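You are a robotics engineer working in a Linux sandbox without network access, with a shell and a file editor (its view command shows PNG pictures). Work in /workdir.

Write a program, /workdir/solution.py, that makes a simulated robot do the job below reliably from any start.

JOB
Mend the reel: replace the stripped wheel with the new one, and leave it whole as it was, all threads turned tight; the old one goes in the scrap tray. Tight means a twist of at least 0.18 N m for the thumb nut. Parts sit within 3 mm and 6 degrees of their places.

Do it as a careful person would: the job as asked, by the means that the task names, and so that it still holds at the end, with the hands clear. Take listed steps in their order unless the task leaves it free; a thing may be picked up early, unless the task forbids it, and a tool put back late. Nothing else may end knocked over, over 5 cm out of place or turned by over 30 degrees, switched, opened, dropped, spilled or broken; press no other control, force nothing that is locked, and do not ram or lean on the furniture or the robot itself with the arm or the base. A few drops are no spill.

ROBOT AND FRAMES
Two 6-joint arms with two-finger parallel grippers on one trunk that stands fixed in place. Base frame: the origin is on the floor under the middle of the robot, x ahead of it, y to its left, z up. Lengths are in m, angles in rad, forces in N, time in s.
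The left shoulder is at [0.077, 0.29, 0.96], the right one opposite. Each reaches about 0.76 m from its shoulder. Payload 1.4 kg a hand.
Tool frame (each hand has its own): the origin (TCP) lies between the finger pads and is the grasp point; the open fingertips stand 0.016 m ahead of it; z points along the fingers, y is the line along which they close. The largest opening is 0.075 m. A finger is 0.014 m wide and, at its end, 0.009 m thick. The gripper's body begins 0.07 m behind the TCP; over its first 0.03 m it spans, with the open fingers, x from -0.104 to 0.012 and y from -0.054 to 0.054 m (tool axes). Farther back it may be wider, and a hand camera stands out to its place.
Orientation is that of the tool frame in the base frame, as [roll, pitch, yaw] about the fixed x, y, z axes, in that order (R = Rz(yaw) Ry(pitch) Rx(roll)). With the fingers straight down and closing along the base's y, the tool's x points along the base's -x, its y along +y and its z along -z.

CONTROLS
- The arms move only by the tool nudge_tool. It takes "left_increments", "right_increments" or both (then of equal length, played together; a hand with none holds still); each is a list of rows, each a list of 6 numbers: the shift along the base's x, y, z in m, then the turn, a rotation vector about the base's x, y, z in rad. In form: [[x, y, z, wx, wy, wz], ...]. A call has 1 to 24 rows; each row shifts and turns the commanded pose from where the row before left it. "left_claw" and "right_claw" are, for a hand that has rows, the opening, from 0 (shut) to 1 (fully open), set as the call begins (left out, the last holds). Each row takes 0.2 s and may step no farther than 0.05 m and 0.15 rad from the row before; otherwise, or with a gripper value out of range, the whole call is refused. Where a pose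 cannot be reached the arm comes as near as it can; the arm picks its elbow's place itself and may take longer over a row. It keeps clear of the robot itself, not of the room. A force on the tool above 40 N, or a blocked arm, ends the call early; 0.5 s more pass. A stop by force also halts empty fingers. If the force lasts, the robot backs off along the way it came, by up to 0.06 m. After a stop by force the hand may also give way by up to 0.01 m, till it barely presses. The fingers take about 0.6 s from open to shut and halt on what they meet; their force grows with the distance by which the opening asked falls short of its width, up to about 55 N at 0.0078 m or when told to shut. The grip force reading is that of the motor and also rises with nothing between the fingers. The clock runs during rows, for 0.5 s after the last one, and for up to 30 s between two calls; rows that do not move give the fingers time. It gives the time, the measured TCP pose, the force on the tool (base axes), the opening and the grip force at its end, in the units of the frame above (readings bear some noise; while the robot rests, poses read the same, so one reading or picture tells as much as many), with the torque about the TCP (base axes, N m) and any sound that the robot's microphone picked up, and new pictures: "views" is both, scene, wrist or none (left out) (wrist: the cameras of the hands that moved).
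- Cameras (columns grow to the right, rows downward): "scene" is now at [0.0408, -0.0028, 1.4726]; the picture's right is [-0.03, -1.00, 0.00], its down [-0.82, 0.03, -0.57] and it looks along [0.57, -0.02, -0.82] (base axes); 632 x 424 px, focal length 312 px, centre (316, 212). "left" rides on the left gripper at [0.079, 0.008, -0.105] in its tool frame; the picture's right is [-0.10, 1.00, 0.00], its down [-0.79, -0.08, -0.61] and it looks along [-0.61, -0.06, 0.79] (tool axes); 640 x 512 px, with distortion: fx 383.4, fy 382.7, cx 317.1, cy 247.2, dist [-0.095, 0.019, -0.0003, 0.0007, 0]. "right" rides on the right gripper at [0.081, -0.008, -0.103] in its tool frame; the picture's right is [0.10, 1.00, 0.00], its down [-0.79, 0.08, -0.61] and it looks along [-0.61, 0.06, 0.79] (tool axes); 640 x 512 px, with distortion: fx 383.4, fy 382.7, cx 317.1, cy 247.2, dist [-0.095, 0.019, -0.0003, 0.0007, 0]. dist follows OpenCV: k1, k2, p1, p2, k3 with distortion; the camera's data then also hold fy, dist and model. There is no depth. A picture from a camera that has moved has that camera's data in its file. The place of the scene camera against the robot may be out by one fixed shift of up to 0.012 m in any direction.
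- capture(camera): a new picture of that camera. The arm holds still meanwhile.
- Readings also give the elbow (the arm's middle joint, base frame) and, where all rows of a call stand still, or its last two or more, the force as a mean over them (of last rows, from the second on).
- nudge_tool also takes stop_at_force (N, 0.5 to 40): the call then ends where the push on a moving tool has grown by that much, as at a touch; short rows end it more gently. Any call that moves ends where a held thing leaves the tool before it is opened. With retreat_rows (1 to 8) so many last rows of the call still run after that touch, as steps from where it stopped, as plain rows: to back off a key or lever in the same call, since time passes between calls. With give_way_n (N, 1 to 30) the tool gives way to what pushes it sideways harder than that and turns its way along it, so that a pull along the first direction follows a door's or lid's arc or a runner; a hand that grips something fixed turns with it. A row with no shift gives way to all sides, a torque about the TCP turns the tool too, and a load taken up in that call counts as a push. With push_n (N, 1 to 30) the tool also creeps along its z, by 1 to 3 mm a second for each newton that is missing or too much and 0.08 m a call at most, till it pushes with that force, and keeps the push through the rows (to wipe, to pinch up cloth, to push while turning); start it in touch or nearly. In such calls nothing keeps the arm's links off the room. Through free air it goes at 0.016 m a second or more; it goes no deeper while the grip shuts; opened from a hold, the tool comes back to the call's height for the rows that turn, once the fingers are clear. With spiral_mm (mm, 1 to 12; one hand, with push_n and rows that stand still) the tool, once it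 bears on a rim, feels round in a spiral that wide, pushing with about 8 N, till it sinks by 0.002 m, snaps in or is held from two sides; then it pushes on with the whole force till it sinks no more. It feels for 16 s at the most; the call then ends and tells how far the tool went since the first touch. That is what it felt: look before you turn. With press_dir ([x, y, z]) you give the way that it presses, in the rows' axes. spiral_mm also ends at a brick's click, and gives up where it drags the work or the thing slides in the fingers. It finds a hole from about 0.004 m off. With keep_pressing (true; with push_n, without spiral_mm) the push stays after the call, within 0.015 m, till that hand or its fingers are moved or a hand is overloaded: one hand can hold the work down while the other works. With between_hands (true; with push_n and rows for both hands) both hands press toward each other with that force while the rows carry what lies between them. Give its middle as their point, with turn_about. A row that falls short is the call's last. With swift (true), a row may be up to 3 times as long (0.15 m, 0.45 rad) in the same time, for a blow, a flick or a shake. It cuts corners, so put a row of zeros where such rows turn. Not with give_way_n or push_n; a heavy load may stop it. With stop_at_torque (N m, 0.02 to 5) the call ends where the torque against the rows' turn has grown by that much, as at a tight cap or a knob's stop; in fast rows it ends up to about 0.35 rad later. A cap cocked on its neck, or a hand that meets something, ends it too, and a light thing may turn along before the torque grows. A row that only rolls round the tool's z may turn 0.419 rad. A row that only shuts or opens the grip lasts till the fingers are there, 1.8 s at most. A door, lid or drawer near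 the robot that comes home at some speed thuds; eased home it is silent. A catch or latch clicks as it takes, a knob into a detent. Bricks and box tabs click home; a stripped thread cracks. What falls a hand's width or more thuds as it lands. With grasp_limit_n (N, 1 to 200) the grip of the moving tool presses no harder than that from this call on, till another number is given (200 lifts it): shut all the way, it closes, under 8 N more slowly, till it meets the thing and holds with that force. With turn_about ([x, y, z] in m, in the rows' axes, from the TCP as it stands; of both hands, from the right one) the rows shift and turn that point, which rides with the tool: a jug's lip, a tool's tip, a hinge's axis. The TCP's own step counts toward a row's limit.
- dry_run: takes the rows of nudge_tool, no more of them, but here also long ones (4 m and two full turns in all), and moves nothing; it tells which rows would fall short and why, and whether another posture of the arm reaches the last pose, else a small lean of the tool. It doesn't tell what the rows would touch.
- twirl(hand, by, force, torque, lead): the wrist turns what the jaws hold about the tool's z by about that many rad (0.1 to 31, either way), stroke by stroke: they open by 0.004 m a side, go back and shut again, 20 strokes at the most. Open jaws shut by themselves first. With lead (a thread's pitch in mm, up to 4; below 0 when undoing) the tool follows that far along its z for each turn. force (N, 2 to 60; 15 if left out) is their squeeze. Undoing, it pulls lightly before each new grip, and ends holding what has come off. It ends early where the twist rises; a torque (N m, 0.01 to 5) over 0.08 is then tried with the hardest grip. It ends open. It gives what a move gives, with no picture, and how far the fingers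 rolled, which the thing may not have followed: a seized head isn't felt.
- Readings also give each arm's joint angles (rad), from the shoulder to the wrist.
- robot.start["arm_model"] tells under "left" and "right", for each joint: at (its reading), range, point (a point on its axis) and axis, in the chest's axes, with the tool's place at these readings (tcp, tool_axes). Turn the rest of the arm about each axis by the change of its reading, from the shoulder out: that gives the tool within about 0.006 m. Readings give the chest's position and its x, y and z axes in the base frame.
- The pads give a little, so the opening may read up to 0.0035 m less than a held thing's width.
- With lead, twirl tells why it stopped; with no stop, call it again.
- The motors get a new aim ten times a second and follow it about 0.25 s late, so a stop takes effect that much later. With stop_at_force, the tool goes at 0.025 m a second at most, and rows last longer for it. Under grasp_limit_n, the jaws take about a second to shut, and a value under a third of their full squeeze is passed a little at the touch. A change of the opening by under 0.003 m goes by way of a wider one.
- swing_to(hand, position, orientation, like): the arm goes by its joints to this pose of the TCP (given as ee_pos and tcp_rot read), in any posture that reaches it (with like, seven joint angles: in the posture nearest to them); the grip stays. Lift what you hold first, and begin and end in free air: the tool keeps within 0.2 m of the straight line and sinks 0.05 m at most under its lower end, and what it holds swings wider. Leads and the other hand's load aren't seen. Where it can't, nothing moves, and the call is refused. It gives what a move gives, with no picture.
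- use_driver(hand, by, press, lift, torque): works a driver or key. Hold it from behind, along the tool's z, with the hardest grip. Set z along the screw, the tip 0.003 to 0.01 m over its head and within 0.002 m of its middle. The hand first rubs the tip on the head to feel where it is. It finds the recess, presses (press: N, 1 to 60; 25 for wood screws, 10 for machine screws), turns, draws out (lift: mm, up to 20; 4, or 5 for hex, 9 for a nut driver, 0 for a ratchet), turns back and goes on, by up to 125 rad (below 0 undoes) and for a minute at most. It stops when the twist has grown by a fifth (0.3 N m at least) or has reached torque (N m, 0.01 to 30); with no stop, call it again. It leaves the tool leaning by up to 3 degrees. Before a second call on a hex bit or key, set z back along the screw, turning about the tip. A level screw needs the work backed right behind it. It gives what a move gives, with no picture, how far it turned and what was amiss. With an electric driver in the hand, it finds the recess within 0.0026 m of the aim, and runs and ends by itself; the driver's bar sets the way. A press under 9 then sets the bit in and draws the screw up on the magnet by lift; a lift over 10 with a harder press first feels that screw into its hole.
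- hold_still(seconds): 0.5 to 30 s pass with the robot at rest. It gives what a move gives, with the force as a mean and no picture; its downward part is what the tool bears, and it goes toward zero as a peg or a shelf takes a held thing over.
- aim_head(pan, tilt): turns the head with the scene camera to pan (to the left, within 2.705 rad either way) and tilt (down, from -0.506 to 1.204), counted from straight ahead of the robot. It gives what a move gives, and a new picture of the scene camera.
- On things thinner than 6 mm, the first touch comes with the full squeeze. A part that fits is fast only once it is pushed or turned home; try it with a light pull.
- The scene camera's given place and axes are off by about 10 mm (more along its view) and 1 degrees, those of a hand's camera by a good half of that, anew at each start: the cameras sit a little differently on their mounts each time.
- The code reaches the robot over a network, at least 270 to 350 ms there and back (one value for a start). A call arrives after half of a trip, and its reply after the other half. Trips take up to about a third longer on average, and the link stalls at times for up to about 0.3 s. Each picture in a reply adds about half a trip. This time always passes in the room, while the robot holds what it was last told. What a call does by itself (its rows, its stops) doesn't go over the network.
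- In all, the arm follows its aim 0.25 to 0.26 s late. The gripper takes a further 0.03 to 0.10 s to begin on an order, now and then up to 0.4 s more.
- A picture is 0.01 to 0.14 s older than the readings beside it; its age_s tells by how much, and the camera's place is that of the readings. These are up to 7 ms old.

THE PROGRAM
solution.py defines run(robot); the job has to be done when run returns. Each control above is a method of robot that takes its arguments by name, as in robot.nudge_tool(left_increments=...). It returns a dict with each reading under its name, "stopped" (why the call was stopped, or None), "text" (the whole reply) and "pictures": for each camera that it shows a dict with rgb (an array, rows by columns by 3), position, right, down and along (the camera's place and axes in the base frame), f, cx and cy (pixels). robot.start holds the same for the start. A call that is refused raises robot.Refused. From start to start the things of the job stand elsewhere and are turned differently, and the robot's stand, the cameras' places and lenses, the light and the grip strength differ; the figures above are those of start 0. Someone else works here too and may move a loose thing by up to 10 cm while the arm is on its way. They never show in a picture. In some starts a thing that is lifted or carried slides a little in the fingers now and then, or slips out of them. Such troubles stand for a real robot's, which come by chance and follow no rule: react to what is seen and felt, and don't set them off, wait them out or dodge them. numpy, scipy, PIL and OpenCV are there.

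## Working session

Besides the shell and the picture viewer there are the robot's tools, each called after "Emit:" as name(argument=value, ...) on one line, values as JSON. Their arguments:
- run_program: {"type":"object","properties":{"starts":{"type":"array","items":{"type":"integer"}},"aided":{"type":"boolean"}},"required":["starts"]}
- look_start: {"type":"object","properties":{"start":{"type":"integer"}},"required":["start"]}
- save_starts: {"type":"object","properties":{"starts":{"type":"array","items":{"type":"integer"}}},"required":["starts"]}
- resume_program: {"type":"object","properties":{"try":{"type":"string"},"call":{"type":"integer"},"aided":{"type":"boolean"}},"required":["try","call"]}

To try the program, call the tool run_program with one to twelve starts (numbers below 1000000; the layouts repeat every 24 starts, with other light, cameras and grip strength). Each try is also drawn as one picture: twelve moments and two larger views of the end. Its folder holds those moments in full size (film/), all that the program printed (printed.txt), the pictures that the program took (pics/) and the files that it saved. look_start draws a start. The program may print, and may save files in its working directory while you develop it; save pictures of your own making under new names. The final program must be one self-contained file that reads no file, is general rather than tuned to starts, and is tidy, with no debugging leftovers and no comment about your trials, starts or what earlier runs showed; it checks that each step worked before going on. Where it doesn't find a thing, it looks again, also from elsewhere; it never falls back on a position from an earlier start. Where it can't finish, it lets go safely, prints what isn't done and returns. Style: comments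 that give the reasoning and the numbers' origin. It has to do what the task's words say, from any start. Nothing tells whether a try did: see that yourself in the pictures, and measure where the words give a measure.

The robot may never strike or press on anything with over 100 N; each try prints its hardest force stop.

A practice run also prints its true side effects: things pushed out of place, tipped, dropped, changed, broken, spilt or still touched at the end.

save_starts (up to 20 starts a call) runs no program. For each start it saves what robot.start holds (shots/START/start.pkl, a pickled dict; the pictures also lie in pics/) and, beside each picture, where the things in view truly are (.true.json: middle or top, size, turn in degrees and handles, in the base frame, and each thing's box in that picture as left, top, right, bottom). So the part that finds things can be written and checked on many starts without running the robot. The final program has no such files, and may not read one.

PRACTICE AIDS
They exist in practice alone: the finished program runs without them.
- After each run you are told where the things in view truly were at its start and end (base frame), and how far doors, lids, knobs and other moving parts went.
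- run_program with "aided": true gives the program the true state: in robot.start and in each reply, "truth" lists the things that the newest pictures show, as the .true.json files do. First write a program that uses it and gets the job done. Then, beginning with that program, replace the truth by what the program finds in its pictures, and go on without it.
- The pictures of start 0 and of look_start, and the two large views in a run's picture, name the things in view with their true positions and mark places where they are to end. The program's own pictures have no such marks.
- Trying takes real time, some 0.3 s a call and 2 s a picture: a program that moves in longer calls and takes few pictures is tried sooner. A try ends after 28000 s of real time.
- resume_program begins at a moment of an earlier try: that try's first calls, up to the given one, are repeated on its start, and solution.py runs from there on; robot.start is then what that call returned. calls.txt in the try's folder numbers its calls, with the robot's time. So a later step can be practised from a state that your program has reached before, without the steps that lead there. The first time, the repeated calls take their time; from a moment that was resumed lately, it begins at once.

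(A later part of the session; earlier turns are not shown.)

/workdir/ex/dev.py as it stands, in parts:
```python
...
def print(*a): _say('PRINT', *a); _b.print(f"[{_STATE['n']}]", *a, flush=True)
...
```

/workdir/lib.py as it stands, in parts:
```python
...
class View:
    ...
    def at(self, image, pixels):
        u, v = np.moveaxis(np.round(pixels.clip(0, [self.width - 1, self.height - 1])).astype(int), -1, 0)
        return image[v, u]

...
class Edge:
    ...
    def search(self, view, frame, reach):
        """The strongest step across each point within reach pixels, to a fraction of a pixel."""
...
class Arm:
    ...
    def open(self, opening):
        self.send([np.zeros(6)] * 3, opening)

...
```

```bash
cd /workdir && for k in 1003; do echo == $k; grep -E "DROP|round|salvage|Trouble|CRASH|END|held up|!!|set_down" runs/026_start$k/log.txt | cut -c1-200; done
```

```text
== 1003
[ 110  300.9] DROP thumb nut at [-4.35 69.52 67.91] row 8 of 16
[ 112  305.4] PRINT Trouble: the thumb nut has slipped out of the fingers.
[ 120  321.6]     round thumb nut [] T[ 435. -102.  761.] y-6 t0
[ 123  339.3]     round thumb nut ['n62 sh0.82 t5 [-0.74 66.94 10.78]', 'n57 sh0.52 t155 [ 3.83 67.16  8.59]'] T[ 435. -102.  761.] y-6 t0
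[ 126  353.5]     round thumb nut ['n65 sh0.86 t7 [-4.51 71.15 16.03]', 'n47 sh0.47 t173 [-6.45 68.16 27.01]'] T[ 435. -102.  761.] y-6 t0
[ 126  353.5] salvage thumb nut [428. -88. 739.]
[ 144  400.6] set_down_oddly 0.105
[ 145  403.9] DROP thumb nut at [-18.29  79.06  88.2 ] row 7 of 20
[ 147  409.6] PRINT Trouble: the thumb nut has slipped out of the fingers.
[ 155  426.2]     round thumb nut ['n87 sh0.83 t176 [-19.8  107.93   5.06]', 'n67 sh0.60 t150 [-23.25 106.1   10.75]'] T[420. -63. 747.] y46 t180
[ 158  440.6]     round thumb nut ['n84 sh0.81 t177 [-20.99 107.14   7.58]', 'n68 sh0.59 t151 [-22.49 104.72   9.76]'] T[420. -63. 747.] y46 t180
[ 158  440.6] salvage thumb nut [412. -53. 745.]
[ 174  487.8] set_down_oddly -0.628
[ 175  489.9] DROP thumb nut at [-18.17 107.71  54.64] row 1 of 15
[ 177  495.7] PRINT Trouble: the thumb nut has slipped out of the fingers.
[ 185  512.2]     round thumb nut ['n85 sh0.79 t176 [-17.6  106.83   5.73]', 'n64 sh0.56 t152 [-20.17 105.62   9.55]'] T[423. -64. 747.] y45 t180
[ 188  527.0]     round thumb nut ['n82 sh0.78 t177 [-17.79 106.85   6.19]', 'n70 sh0.63 t150 [-19.35 104.58   8.12]'] T[423. -64. 747.] y45 t180
[ 188  527.0] salvage thumb nut [415. -53. 744.]
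[ 188  527.0] PRINT Trouble: the thumb nut lies so that no hand can take it.
[ 194  551.9]     round thumb nut ['n80 sh0.76 t176 [-17.18 107.2    3.52]', 'n50 sh0.65 t5 [-20.24 105.42   7.32]'] T[423. -64. 747.] y45 t180
[ 197  566.9]     round thumb nut ['n90 sh0.87 t178 [-18.5  106.53   7.56]', 'n46 sh0.61 t4 [-18.97 106.01   4.34]'] T[423. -64. 747.] y45 t180
[ 197  566.9] salvage thumb nut [414. -54. 745.]
[ 214  614.7] set_down_oddly -0.628
[ 230  652.9]     round thumb nut [] T[383. 150. 754.] y137 t90
[ 234  672.2]     round thumb nut ['n77 sh0.68 t92 [-59.43 318.75  12.52]', 'n60 sh0.52 t92 [-61.14 319.65   8.43]'] T[383. 150. 754.] y137 t90
[ 237  686.6]     round thumb nut ['n68 sh0.88 t89 [-62.81 319.81  19.21]', 'n80 sh0.73 t78 [-60.08 316.98  11.14]'] T[383. 150. 754.] y137 t90
[ 237  686.6] salvage thumb nut [375. 165. 749.]
[ 252  727.2] set_down_oddly -0.628
[ 254  734.3] DROP thumb nut at [-61.53 279.2   90.61] row 2 of 17
[ 256  740.3] PRINT Trouble: the thumb nut has slipped out of the fingers.
[ 264  756.2]     round thumb nut ['n81 sh0.76 t179 [-18.46 257.76   6.75]', 'n53 sh0.69 t74 [-17.28 255.86   7.21]'] T[424.  89. 747.] y75 t180
[ 267  770.6]     round thumb nut ['n80 sh0.78 t177 [-17.56 257.83   6.3 ]', 'n51 sh0.66 t21 [-19.22 258.34   5.71]'] T[424.  89. 747.] y75 t180
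[ 267  770.6] salvage thumb nut [415.  98. 744.]
[ 283  817.9] set_down_oddly -0.628
[ 300  859.9]     round thumb nut ['n40 sh0.51 t62 [ -13.54 -483.8    36.37]'] T[373. -39. 754.] y26 t90
[ 303  874.5]     round thumb nut ['n38 sh0.49 t78 [  13.35 -418.48   58.71]'] T[373. -39. 754.] y26 t90
[ 307  894.2]     round thumb nut ['n87 sh0.76 t92 [-66.24 132.04   6.24]', 'n56 sh0.74 t92 [-72.01 122.37  29.45]'] T[373. -39. 754.] y26 t90
[ 310  908.5]     round thumb nut ['n63 sh0.82 t88 [-68.09 130.78  13.83]', 'n55 sh0.57 t121 [-67.8  132.8   10.15]'] T[373. -39. 754.] y26 t90
[ 310  908.5] salvage thumb nut [362. -22. 744.]
[ 310  908.5] PRINT Trouble: the thumb nut lies so that no hand can take it.
[ 316  932.0]     round thumb nut [] T[373. -39. 754.] y26 t90
[ 319  949.7]     round thumb nut ['n88 sh0.75 t91 [-66.33 131.66   9.51]', 'n48 sh0.62 t88 [-64.3  126.99   9.66]'] T[373. -39. 754.] y26 t90
[ 322  963.8]     round thumb nut ['n59 sh0.77 t89 [-68.39 130.24  14.46]', 'n49 sh0.51 t122 [-67.36 133.37   8.73]'] T[373. -39. 754.] y26 t90
[ 322  963.8] salvage thumb nut [361. -23. 744.]
[ 322  963.8] PRINT Trouble: the thumb nut lies so that no hand can take it.
[ 328  986.5]     round thumb nut ['n65 sh0.86 t63 [  20.66 -487.34   15.67]'] T[373. -39. 754.] y26 t90
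[ 331 1001.3]     round thumb nut [] T[373. -39. 754.] y26 t90
[ 335 1020.6]     round thumb nut ['n94 sh0.78 t91 [-66.98 131.41  10.31]', 'n53 sh0.69 t88 [-64.73 126.76  11.02]'] T[373. -39. 754.] y26 t90
[ 338 1034.5]     round thumb nut ['n64 sh0.83 t88 [-68.16 130.67  14.07]', 'n52 sh0.54 t122 [-67.39 133.3    9.39]'] T[373. -39. 754.] y26 t90
[ 338 1034.5] salvage thumb nut [362. -22. 744.]
[ 338 1034.5] PRINT Trouble: the thumb nut lies so that no hand can take it.
[ 344 1058.6]     round thumb nut ['n36 sh0.46 t60 [  -1.53 -473.17   36.27]'] T[373. -39. 754.] y26 t90
[ 347 1072.7]     round thumb nut ['n46 sh0.61 t91 [  65.65 -411.44   11.38]'] T[373. -39. 754.] y26 t90
[ 347 1072.7] salvage thumb nut [ 499. -579.  742.]
[ 350 1089.8] PRINT Trouble: the thumb nut is not where it was.
[ 356 1103.3]     round thumb nut ['n68 sh0.85 t117 [  15.88 -473.08   32.2 ]', 'n64 sh0.84 t63 [   8.14 -473.65   34.71]'] T[373. -39. 754.] y26 t90
[ 359 1116.4]     round thumb nut ['n49 sh0.64 t60 [ -58.31 -434.67   57.21]', 'n42 sh0.67 t119 [ -52.05 -434.09   57.41]'] T[373. -39. 754.] y26 t90
[ 359 1116.4] salvage thumb nut [ 368. -595.  784.]
[ 359 1116.4] PRINT Trouble: the right arm cannot reach [ 0.38 -0.59  0.9 ].
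[ 365 1136.9]     round thumb nut [] T[373. -39. 754.] y26 t90
[ 368 1154.1]     round thumb nut ['n80 sh0.71 t93 [-66.42 131.67   9.29]', 'n55 sh0.71 t88 [-64.85 126.55  11.68]'] T[373. -39. 754.] y26 t90
[ 371 1168.3]     round thumb nut ['n58 sh0.75 t88 [-68.37 130.38  14.21]', 'n69 sh0.63 t77 [-66.64 129.14  12.27]'] T[373. -39. 754.] y26 t90
[ 371 1168.3] salvage thumb nut [361. -23. 744.]
[ 371 1168.3] PRINT Trouble: the thumb nut lies so that no hand can take it.
[ 377 1192.3]     round thumb nut [] T[373. -39. 754.] y26 t90
[ 380 1209.5]     round thumb nut ['n93 sh0.77 t91 [-67.2  131.38  10.66]', 'n53 sh0.70 t91 [-72.21 122.41  29.95]'] T[373. -39. 754.] y26 t90
[ 383 1223.3]     round thumb nut ['n55 sh0.71 t88 [-67.84 131.21  12.96]', 'n63 sh0.59 t79 [-66.6  128.83  13.2 ]'] T[373. -39. 754.] y26 t90
[ 383 1223.3] salvage thumb nut [362. -22. 743.]
[ 383 1223.3] PRINT Trouble: the thumb nut lies so that no hand can take it.
[ 389 1246.3]     round thumb nut [] T[373. -39. 754.] y26 t90
[ 392 1263.2]     round thumb nut ['n87 sh0.72 t92 [-66.84 131.64   9.69]', 'n53 sh0.70 t91 [-72.15 122.41  29.7 ]'] T[373. -39. 754.] y26 t90
[ 395 1277.6]     round thumb nut ['n65 sh0.59 t77 [-68.26 128.33  11.91]', 'n54 sh0.70 t88 [-67.02 132.61   9.54]'] T[373. -39. 754.] y26 t90
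[ 395 1277.6] salvage thumb nut [368. -38. 740.]
[ 411 1322.6] set_down_oddly -0.628
[ 426 1359.1]     round thumb nut ['n72 sh0.69 t179 [-55.33 311.     7.22]', 'n51 sh0.66 t72 [-54.41 308.4    7.04]'] T[386. 140. 753.] y-146 t168
[ 429 1373.4]     round thumb nut ['n84 sh0.82 t177 [-54.75 309.95   6.39]', 'n51 sh0.67 t3 [-56.58 310.41   4.81]'] T[386. 140. 753.] y-146 t168
[ 429 1373.4] salvage thumb nut [378. 151. 744.]
[ 444 1412.7] set_down_oddly -0.628
[ 460 1450.2]     round thumb nut ['n56 sh0.74 t63 [   7.81 -475.26   37.67]', 'n38 sh0.49 t111 [  14.33 -474.22   32.09]'] T[381.  63. 754.] y-48 t90
[ 463 1461.0]     round thumb nut [] T[381.  63. 754.] y-48 t90
[ 467 1482.3]     round thumb nut ['n59 sh0.52 t94 [-58.66 230.24  10.06]', 'n47 sh0.59 t92 [-70.57 236.03  29.53]'] T[381.  63. 754.] y-48 t90
[ 470 1497.0]     round thumb nut ['n59 sh0.77 t88 [-60.91 232.19  14.17]', 'n46 sh0.61 t81 [-60.06 228.37  10.89]'] T[381.  63. 754.] y-48 t90
[ 470 1497.0] salvage thumb nut [378.  77. 744.]
[ 485 1537.2] set_down_oddly -0.628
[ 501 1576.5]     round thumb nut ['n57 sh0.75 t2 [-57.1  318.34  19.87]', 'n52 sh0.48 t172 [-51.88 312.75   7.76]'] T[390. 145. 747.] y-26 t0
[ 504 1590.5]     round thumb nut ['n61 sh0.80 t7 [-53.2  313.51   8.13]', 'n54 sh0.50 t166 [-49.33 312.72   5.87]'] T[390. 145. 747.] y-26 t0
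[ 642 1886.5] PRINT Trouble: the thumb nut is not where it was.
[ 649 1903.2]     round thumb nut ['n61 sh0.79 t9 [-20.35 275.56   8.57]', 'n46 sh0.48 t82 [-21.44 279.26   8.09]'] T[423. 106. 747.] y-27 t0
[ 652 1916.5]     round thumb nut ['n66 sh0.86 t3 [-19.81 275.84   8.98]', 'n47 sh0.49 t79 [-22.49 276.98   7.49]'] T[423. 106. 747.] y-27 t0
[ 682 1984.8] PRINT Trouble: the thumb nut is not to be seen on the post.
[ 688 1998.0]     round thumb nut ['n73 sh0.69 t178 [-82.78 -50.66   4.65]', 'n69 sh0.60 t151 [-84.43 -51.63   5.4 ]'] T[ 355. -220.  747.] y144 t180
[ 691 2012.2]     round thumb nut ['n86 sh0.83 t178 [-83.56 -50.72   6.5 ]', 'n47 sh0.62 t6 [-85.35 -51.89   6.52]'] T[ 355. -220.  747.] y144 t180
[ 691 2012.2] salvage thumb nut [ 349. -211.  744.]
[ 691 2012.2] PRINT Trouble: the thumb nut lies so that no hand can take it.
[ 697 2036.0]     round thumb nut ['n70 sh0.67 t176 [-82.38 -50.68   4.23]', 'n71 sh0.62 t150 [-84.07 -51.21   4.67]'] T[ 355. -220.  747.] y144 t180
[ 700 2049.8]     round thumb nut ['n89 sh0.86 t177 [-84.19 -51.2    7.52]', 'n52 sh0.68 t22 [-95.02 -60.94  27.24]'] T[ 355. -220.  747.] y144 t180
[ 700 2049.8] salvage thumb nut [ 349. -211.  745.]
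[ 719 2097.4] set_down_oddly -0.628
[ 736 2140.8]     round thumb nut ['n87 sh0.77 t92 [-59.45 137.11  10.15]', 'n53 sh0.69 t88 [-57.68 132.29  11.95]'] T[380. -33. 754.] y29 t90
[ 739 2155.2]     round thumb nut ['n67 sh0.61 t80 [-58.76 136.02  11.19]', 'n60 sh0.56 t99 [-65.44 135.8    9.37]'] T[380. -33. 754.] y29 t90
[ 739 2155.2] salvage thumb nut [378. -30. 740.]
[ 755 2200.7] set_down_oddly -0.628
[ 772 2241.2]     round thumb nut ['n56 sh0.57 t112 [-54.54 316.05  11.87]', 'n49 sh0.64 t75 [-51.83 310.86   9.59]'] T[389. 142. 757.] y95 t168
[ 775 2255.6]     round thumb nut ['n80 sh0.78 t176 [-51.75 311.98   6.36]', 'n51 sh0.66 t2 [-52.87 312.26   3.44]'] T[389. 142. 757.] y95 t168
[ 775 2255.6] salvage thumb nut [381. 153. 744.]
[ 792 2303.3] set_down_oddly -0.628
[ 793 2308.7] PRINT Trouble: the right arm cannot reach [0.37 0.06 0.84].
[ 794 2308.7] set_down_oddly -0.628
[ 807 2341.0] END real 2963 cpu 675 [array([ 2.39,  1.  ,  0.02,  0.16,  0.69,  0.42,  4.01, 13.89,  8.92,  6.08, 10.69,  6.78]), array([ 2.22,  0.94,  0.34,  0.  ,  0.  ,  0.41,  3.31, 10.95,  8.22, 
```

```bash
cd /workdir && awk -F'[][ ]+' '$2>=652 && $2<=683' runs/026_start1003/log.txt | cut -c1-210
```

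```text
[ 652 1916.5]     plate ok  n47 sh0.90 st0.3 d[ 0.12  0.2  -0.16] r[0.04 0.02 0.08] prior[1.59 1.58 1.6 ] sd[1.04 1.14 1.31]
[ 652 1916.5]   look_at -> View
[ 652 1916.5]     round thumb nut ['n66 sh0.86 t3 [-19.81 275.84   8.98]', 'n47 sh0.49 t79 [-22.49 276.98   7.49]'] T[423. 106. 747.] y-27 t0
[ 652 1916.5]   locate -> ([413. 116. 732.], View)
[ 652 1916.5] route thumb nut [413. 116. 730.] False
[ 652 1916.5]   route -> (right, 0.262, 0.867, partial)
[ 652 1916.5] move thumb nut
[ 652 1916.5] look_over_bench
[ 653 1930.3]       mv l 16 by[-145.27  260.21  163.1 ] err[-0.8   0.94 -0.7 ] [-0.12  0.41 -0.06] w74.9 tw0.07 
[ 654 1931.7] route thumb nut [413. 116. 730.] False
[ 654 1931.7]   route -> (right, 0.262, 0.867, partial)
[ 654 1931.7] take_from_bench right thumb nut [413. 116. 730.] 0.867 0.262
[ 656 1939.7]       mv r 25 by[ 161.92  492.96 -207.02] err[ 1.25 -0.07  2.32] [ 0.17 -0.54 -0.05] w55.1 tw-0.02 
[ 658 1941.3]     fit thumb nut      ok  n57 sh0.74 st1.9 at[-18.36 281.94   2.01] tilt[-0.25 -0.61] d[1.41 6.44 2.01]  T[423. 106. 747.] y-27 t0
[ 659 1944.0]       mv r  4 by[  0.26   6.36 -20.2 ] err[1.22 1.35 1.23] [ 0.51 -0.46 -0.03] w55.1 tw0.02 
[ 660 1944.0]     fit thumb nut      ok  n53 sh0.70 st1.7 at[-18.17 282.18   2.04] tilt[-0.73 -1.12] d[0.19 0.24 2.04]  T[423. 106. 747.] y-27 t0
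[ 662 1948.4]       mv r  3 by[ -0.87  -1.78 -13.52] err[-0.44 -0.8   0.58] [-0.12 -0.01  0.02] w44.0 tw0.00 
[ 663 1948.4]     fit thumb nut      ok  n52 sh0.68 st1.2 at[-16.82 282.5    1.4 ] tilt[-1.03 -1.54] d[1.35 0.32 1.4 ]  T[423. 106. 747.] y-27 t0
[ 664 1951.0]       mv r  3 by[ 1.72  1.03 -7.22] err[1.12 1.03 1.06] [ 0.4  -0.41 -0.07] w44.0 tw-0.02 
[ 665 1952.8]       mv r  3 by[-1.12 -1.03 -1.06] err[-0.01 -0.25 -0.16] [ 0.09 -0.16 -0.03] w44.0 tw-0.03 
[ 667 1957.2]       mv r  5 by[ 0.  0. 12.] err[-1.49 -1.73 -4.2 ] [-0.35  0.31  0.  ] w25.8 tw0.02 
[ 668 1957.2]     fit thumb nut      ok  n40 sh0.82 st0.9 at[-18.38 280.68   9.53] tilt[-1.4  -1.75] d[0.04 0.04 0.37]  T[422. 104. 755.] y-26 t1
[ 669 1960.9]       mv r  9 by[ 0.  0. 28.] err[0.35 0.36 2.91] [ 0.25 -0.22  0.  ] w25.8 tw0.00 
[ 669 1960.9] set_on_post 0.357
[ 670 1966.9]       mv r 23 by[  18.51 -280.1    52.19] err[1.57 1.7  2.41] [ 0.19 -0.29  0.16] w25.8 tw-0.03 
[ 670 1966.9] line_up 0.357 [0. 0. 0.] 0.001
[ 671 1966.9]     plate ok  n84 sh0.99 st0.5 d[ 0.04 -0.23 -0.19] r[-0.23  0.08 -0.04] prior[1.54 1.53 1.53] sd[0.39 0.42 0.19]
[ 671 1966.9]     fit thumb nut      ok  n42 sh0.86 st0.7 at[ 2.1   1.09 95.37] tilt[0.35 0.01] d[-0.38 -0.12  0.62]  T[ 439. -170.  845.] y-55 t2
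[ 671 1966.9]     fit lid            ok  n103 sh0.82 st0.3 at[ 0.87 -1.26 38.99] tilt[ 0.02 -0.  ] d[ 0.03 -0.34 -0.01]  T[ 440. -171.  790.] y-88 t0
[ 672 1969.8]       mv r  4 by[ -1.36  -2.35 -16.39] err[-1.54 -0.07 -0.17] [-0.11  0.46 -0.03] w25.8 tw0.01 
[ 673 1971.6]       mv r  3 by[1.54 0.07 0.17] err[-0.17 -0.36  0.28] [ 0.06  0.09 -0.2 ] w25.8 tw-0.02 
[ 674 1971.6]     plate ok  n84 sh0.95 st0.2 d[-0.02  0.13 -0.2 ] r[-0.04  0.04 -0.07] prior[1.51 1.51 1.51] sd[0.29 0.35 0.17]
[ 674 1971.6]     fit thumb nut      ok  n44 sh0.90 st0.7 at[ 0.77 -1.57 79.32] tilt[ 0.08 -0.19] d[-0.32 -0.08  0.58]  T[ 438. -173.  830.] y-56 t1
[ 674 1971.6]     fit lid            ok  n89 sh0.78 st0.5 at[ 0.68 -1.05 38.98] tilt[0.02 0.01] d[-0.19  0.21 -0.02]  T[ 440. -171.  790.] y-88 t0
[ 674 1971.6] lower [ 431. -162.  820.] 0.004
[ 675 1974.2]       mv r  3 by[-0.12  0.58 -4.  ] err[-0.3  -0.51 -0.51] [ 0.   -0.03 -0.09] w25.8 tw0.01 contact
[ 676 1976.0]       mv r  3 by[ 0.3   0.51 -4.  ] err[-0.36 -0.23  2.41] [-0.   -0.02 -0.07] w25.8 tw0.03 contact
[ 677 1977.8]       mv r  3 by[ 0.36  0.23 -3.72] err[-0.2  -0.23  3.61] [ 0.01 -0.05 -0.05] w25.8 tw0.01 contact
[ 678 1979.5]       mv r  3 by[ 0.2   0.23 -5.5 ] err[-0.09 -0.18  5.35] [ 0.02 -0.09 -0.05] w25.8 tw-0.01 contact
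[ 678 1979.5]   lower -> 0.003
[ 678 1979.5] leave_post
[ 681 1984.8]       mv r  7 by[ 0.    0.   20.01] err[-2.16 -0.74 -1.72] [-0.02  0.11  0.02] w43.8 tw0.01 
[ 682 1984.8]     plate ok  n91 sh1.00 st0.5 d[-0.15  0.63  0.14] r[-0.04  0.09  0.07] prior[1.51 1.51 1.51] sd[0.32 0.38 0.19]
[ 682 1984.8]     fit lid            ok  n83 sh0.80 st0.3 at[ 0.68 -0.65 38.99] tilt[0. 0.] d[ 0.    0.4  -0.01]  T[ 440. -171.  790.] y-88 t0
[ 682 1984.8]     fit thumb nut      NO  n16 sh0.28 st3.1 at[ 0.63 -0.81 60.58] tilt[-0.2  -0.35] d[-0.05 -0.17 -8.92]  T[ 355. -220.  747.] y144 t180
[ 682 1984.8] PRINT Trouble: the thumb nut is not to be seen on the post.
[ 682 1984.8] TRUTH {'reel case': ([451.0, -171.0, 785.0], 0), 'new wheel': ([440.0, -171.0, 770.0], 0), 'reel lid': ([440.0, -171.0, 790.0], 0), 'thumb nut': ([355.0, -220.0, 747.0], 180), 'scrap tray': ([550.
[ 683 1984.8] TRUTH {'reel case': ([451.0, -171.0, 785.0], 0), 'new wheel': ([440.0, -171.0, 770.0], 0), 'reel lid': ([440.0, -171.0, 790.0], 0), 'thumb nut': ([355.0, -220.0, 747.0], 180), 'scrap tray': ([550.
[ 683 1984.8] back_off
[ 683 1984.8] track_down
[ 683 1984.8] look_over_bench 0
```

```bash
cd /workdir && cat lg.py; cat t20.py | head -40; ls runs/026_start1003 runs/026_start1003/pics | head -30
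```

```text
from dv import *
class Log:
    def __init__(s, run):
        d = glob.glob(f'runs/{run}*')[0]
        s.__dict__.update(pickle.load(open(d + '/log.pkl', 'rb')))
    def view(s, n, cam=None, hidden=None):
        p = dict(s.pics[n]); p['rgb'] = cv2.imdecode(p['rgb'], -1)
        v = View(p, cam)
        if hidden is not None: v.hidden = np.unpackbits(hidden)[:v.hidden.size].reshape(v.hidden.shape)
        return v
    def at(s, n, name=None): return [f for f in s.fits if f['pic'] == n and (name is None or f['name'] == name)]
    def fview(s, f): return s.view(f['pic'], f['cam'], f['hidden'])
    def show(self, f, **k):
        class F: found = f['found']; agrees = f['agrees']
        k.setdefault('at', f['frame'][:3, 3]); im = draw(self.fview(f), [F], **k)
        cv2.putText(im, f"{f['pic']} {f['name']} {'ok' if f['sure'] else 'NO'}", (3, 14), 0, 0.5, (0, 255, 255), 1)
        return im
PARTS = {p.name: p for p in (OLD_WHEEL, NEW_WHEEL, LID, NUT, CASE)}
from lg import *
sel=[(1005,149),(1011,239),(1006,147),(1008,252),(1010,179),(1010,233)]
tiles=[]
for s,p in sel:
    L=Log(f'025_start{s}')
    f=[f for f in L.fits if f['name']=='lost' and f['pic']==p][0]
    v=L.fview(f); part=PARTS[f['part']]
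    im=np.clip(v.rgb,0,255).astype(np.uint8)[...,::-1].copy()
    m=(part.colour(v.rgb)&(v.hidden==0)).astype(np.uint8)
    cv2.drawContours(im,cv2.findContours(m,cv2.RETR_LIST,cv2.CHAIN_APPROX_NONE)[0],-1,(0,255,0),1)
    tiles.append(cv2.resize(im,None,fx=0.65,fy=0.65,interpolation=cv2.INTER_AREA))
cv2.imwrite('tmp.png',np.vstack([np.hstack(tiles[i:i+3]) for i in (0,3)]))
runs/026_start1003:
calls.txt
film
film.png
log.pkl
log.txt
pics
printed.txt
solution.py

runs/026_start1003/pics:
000_left.json
000_left.png
000_right.json
000_right.png
000_scene.json
000_scene.png
004_scene.json
004_scene.png
007_left.json
007_left.png
011_right.json
011_right.png
014_scene.json
014_scene.png
018_right.json
018_right.png
021_right.json
021_right.png
024_right.json
```

```bash
cd /workdir && cat > t23.py <<'EOF'
import re,glob,numpy as np
num=lambda s: np.array([float(x) for x in re.findall(r'-?\d+\.?\d*',s)])
res={}
for f in sorted(glob.glob('runs/02[1-9]_*/log.txt')+glob.glob('runs/0[3-9]*/log.txt')):
    L=open(f).read().split('\n'); last=None; part=None
    for i,l in enumerate(L):
        m=re.search(r'fit (thumb nut|lid|new wheel) +ok .* at(\[.*?\]).* T(\[.*?\])',l)
        if m and num(m[2])[2]>74: last=(m[1],num(m[2]),num(m[3]))
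        if 'set_on_post' in l: part=True; last=None
        if 'leave_post' in l: part=None
        m=re.search(r'lower -> (-?[\d.]+)',l)
        if m and part and last:
            n,e,t=last; half={'thumb nut':7.5,'lid':11.5,'new wheel':12.5}[n]
            res.setdefault(n,[]).append((f[5:19],round(e[2]-(t[2]-740-half),1),float(m[1])*1000))
for n,r in res.items():
    a=np.array([x[1] for x in r]); print(n,len(a),a.mean().round(2),a.std().round(2)); print(' ',[(x[0][1:3]+'_'+x[0][9:].strip('/log.'),float(x[1]),x[2]) for x in r] if n=='thumb nut' else np.unique([x[2] for x in r],return_counts=True))
EOF
python t23.py; for k in 1004 1005 1011; do echo == $k; grep -B7 "not where it was" runs/026_start$k/log.txt | cut -c1-200; done
```

```text
new wheel 29 0.28 0.89
  (array([-2., -1.,  0.,  1., 58.]), array([ 1,  7, 19,  1,  1]))
lid 28 0.18 0.47
  (array([-1., -0.,  2.,  4.]), array([ 8, 18,  1,  1]))
thumb nut 36 -0.58 2.44
  [('24_1001', 0.3, -0.0), ('24_1002', -0.2, -0.0), ('24_15', 0.4, -1.0), ('24_16', -0.4, -1.0), ('24_17', 0.4, -0.0), ('24_18', -0.5, -1.0), ('24_19', 0.2, -1.0), ('24_20', 0.4, -0.0), ('24_21', -0.5, -1.0), ('24_22', 0.5, -0.0), ('24_23', -0.8, -1.0), ('24_9', 0.4, 6.0), ('24_9', 0.5, -0.0), ('25_1008', 0.1, 0.0), ('25_1010', 0.5, -1.0), ('25_1013', -0.5, 5.0), ('25_1013', -0.5, 5.0), ('25_1013', -0.4, 5.0), ('25_1013', -0.7, 5.0), ('25_1013', -14.3, -3.0), ('26_1003', -3.2, 3.0), ('26_1004', -0.7, -0.0), ('26_1005', 0.4, -1.0), ('26_1006', 0.1, -0.0), ('26_1007', -0.8, -1.0), ('26_1009', 0.2, 1.0), ('26_1011', -1.4, -1.0), ('26_1012', -0.8, 5.0), ('26_1012', -0.5, -1.0), ('26_1013', -1.2, -0.0), ('26_1013', 0.7, 8.0), ('26_1013', 0.5, 8.0), ('26_1013', -0.2, 8.0), ('26_1013', 0.7, 8.0), ('26_1013', 0.3, 8.0), ('26_1013', -0.0, 2.0)]
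== 1004
[ 265  623.9]       mv l 19 by[-225.34  334.76  131.9 ] err[ 0.9  -1.13  0.06] [-0.28 -0.08  0.2 ] w39.9 tw0.09 
[ 266  625.2] route lid [415. 233. 755.] False
[ 266  625.2]   route -> (left, 0.262, -0.187, partial)
[ 266  625.2] take_from_bench left lid [415. 233. 755.] -0.187 0.262
[ 267  629.8]       mv l 14 by[ 161.19 -145.64 -177.62] err[-0.46 -0.35  0.48] [-0.05 -0.05  0.07] w39.9 tw0.10 
[ 269  631.5]     plate ok  n30 sh0.88 st0.2 d[ 0.02 -0.03  0.3 ] r[ 0.02  0.03 -0.07] prior[1.63 1.62 1.67] sd[1.1  1.28 1.21]
[ 269  631.5]     fit lid            NO  n23 sh0.15 st2.6 at[-44.32 184.87  -0.01] tilt[ 0.41 -0.15] d[19.99 -4.54 -0.01]  T[482. 228. 751.] y-70 t0
[ 269  631.5] PRINT Trouble: the lid is not where it was.
== 1005
[ 146  414.5]     plate ok  n83 sh0.85 st0.7 d[-0.29 -0.8  -0.56] r[-0.18  0.02 -0.12] prior[1.88 1.73 1.65] sd[0.39 0.26 0.37]
[ 146  414.5]     fit lid            ok  n131 sh0.86 st0.0 at[ -3.8  -99.66   7.26] tilt[ -0.01 -12.09] d[ 0.01 -0.01 -0.09]  T[ 487. -272.  759.] y-89 t12
[ 146  414.5]     fit lid            ok  n131 sh0.86 st0.0 at[ -3.8  -99.65   7.25] tilt[ -0.01 -12.11] d[ 0.    0.01 -0.01]  T[ 487. -272.  759.] y-89 t12
[ 148  420.6]       mv r  6 by[  0.48   7.53 -34.24] err[ 0.35 -0.39  1.32] [-0.16 -0.21  0.19] w41.9 tw0.04 
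[ 149  420.6]     plate ok  n45 sh0.85 st0.5 d[-0.27 -0.34 -0.3 ] r[-0.15  0.12  0.08] prior[1.65 1.59 1.59] sd[0.56 0.29 0.35]
[ 149  420.6]     fit lid            NO  n25 sh0.17 st5.1 at[  -8.19 -102.47   19.61] tilt[  3.   -12.68] d[-4.4  -2.82 12.36]  T[ 444. -311.  751.] y-78 t0
[ 149  420.6]     fit lid            NO  n19 sh0.13 st1.5 at[  -8.47 -102.95   21.67] tilt[  2.44 -14.44] d[-0.28 -0.48  2.06]  T[ 444. -311.  751.] y-78 t0
[ 149  420.6] PRINT Trouble: the lid is not where it was.
== 1011
[ 218  663.2]   seek -> [589.  57. 740.]
[ 218  663.2] route stripped wheel [425. 143. 740.] False
[ 218  663.2]   route -> (left, 0.262, -0.407, partial)
[ 218  663.2] take_from_bench left stripped wheel [425. 143. 740.] -0.407 0.262
[ 219  668.9]       mv l 17 by[ 172.67 -236.17 -194.45] err[ 0.54 -0.69  0.62] [0.05 0.32 0.21] w74.8 tw0.02 
[ 221  670.4]     plate ok  n25 sh0.86 st0.3 d[-0.28  0.08 -0.16] r[ 0.05  0.02 -0.11] prior[2.21 1.92 2.01] sd[1.62 1.79 1.63]
[ 221  670.4]     fit stripped wheel NO  n6 sh0.05 st4.2 at[-32.42 252.78   0.4 ] tilt[ 0.17 -0.1 ] d[ 24.53 -23.09   0.4 ]  T[502.  87. 752.] y48 t0
[ 221  670.4] PRINT Trouble: the stripped wheel is not where it was.
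--
[ 334  989.8]       mv r 17 by[-231.06 -245.87  145.28] err[1.56 1.88 1.64] [-0.33 -0.69  0.11] w42.1 tw-0.01 
[ 335  991.2] route thumb nut [ 358. -111.  740.] False
[ 335  991.2]   route -> (right, 0.262, 0.565, partial)
[ 335  991.2] take_from_bench right thumb nut [ 358. -111.  740.] 0.565 0.262
[ 336  996.2]       mv r 16 by[ 104.62  265.85 -199.95] err[-2.81 -3.45 -1.58] [-0.33  0.46 -0.01] w42.1 tw-0.01 
[ 338  998.2]     plate ok  n97 sh0.90 st0.6 d[-0.1   0.88  0.07] r[ 0.25  0.08 -0.01] prior[1.94 1.9  1.7 ] sd[0.22 0.28 0.31]
[ 338  998.2]     fit thumb nut      NO  n13 sh0.17 st4.1 at[-146.64   -1.5    -0.02] tilt[-0.08 -0.13] d[-22.77 -23.89  -0.02]  T[484. -22. 747.] y-25 t0
[ 338  998.2] PRINT Trouble: the thumb nut is not where it was.
```

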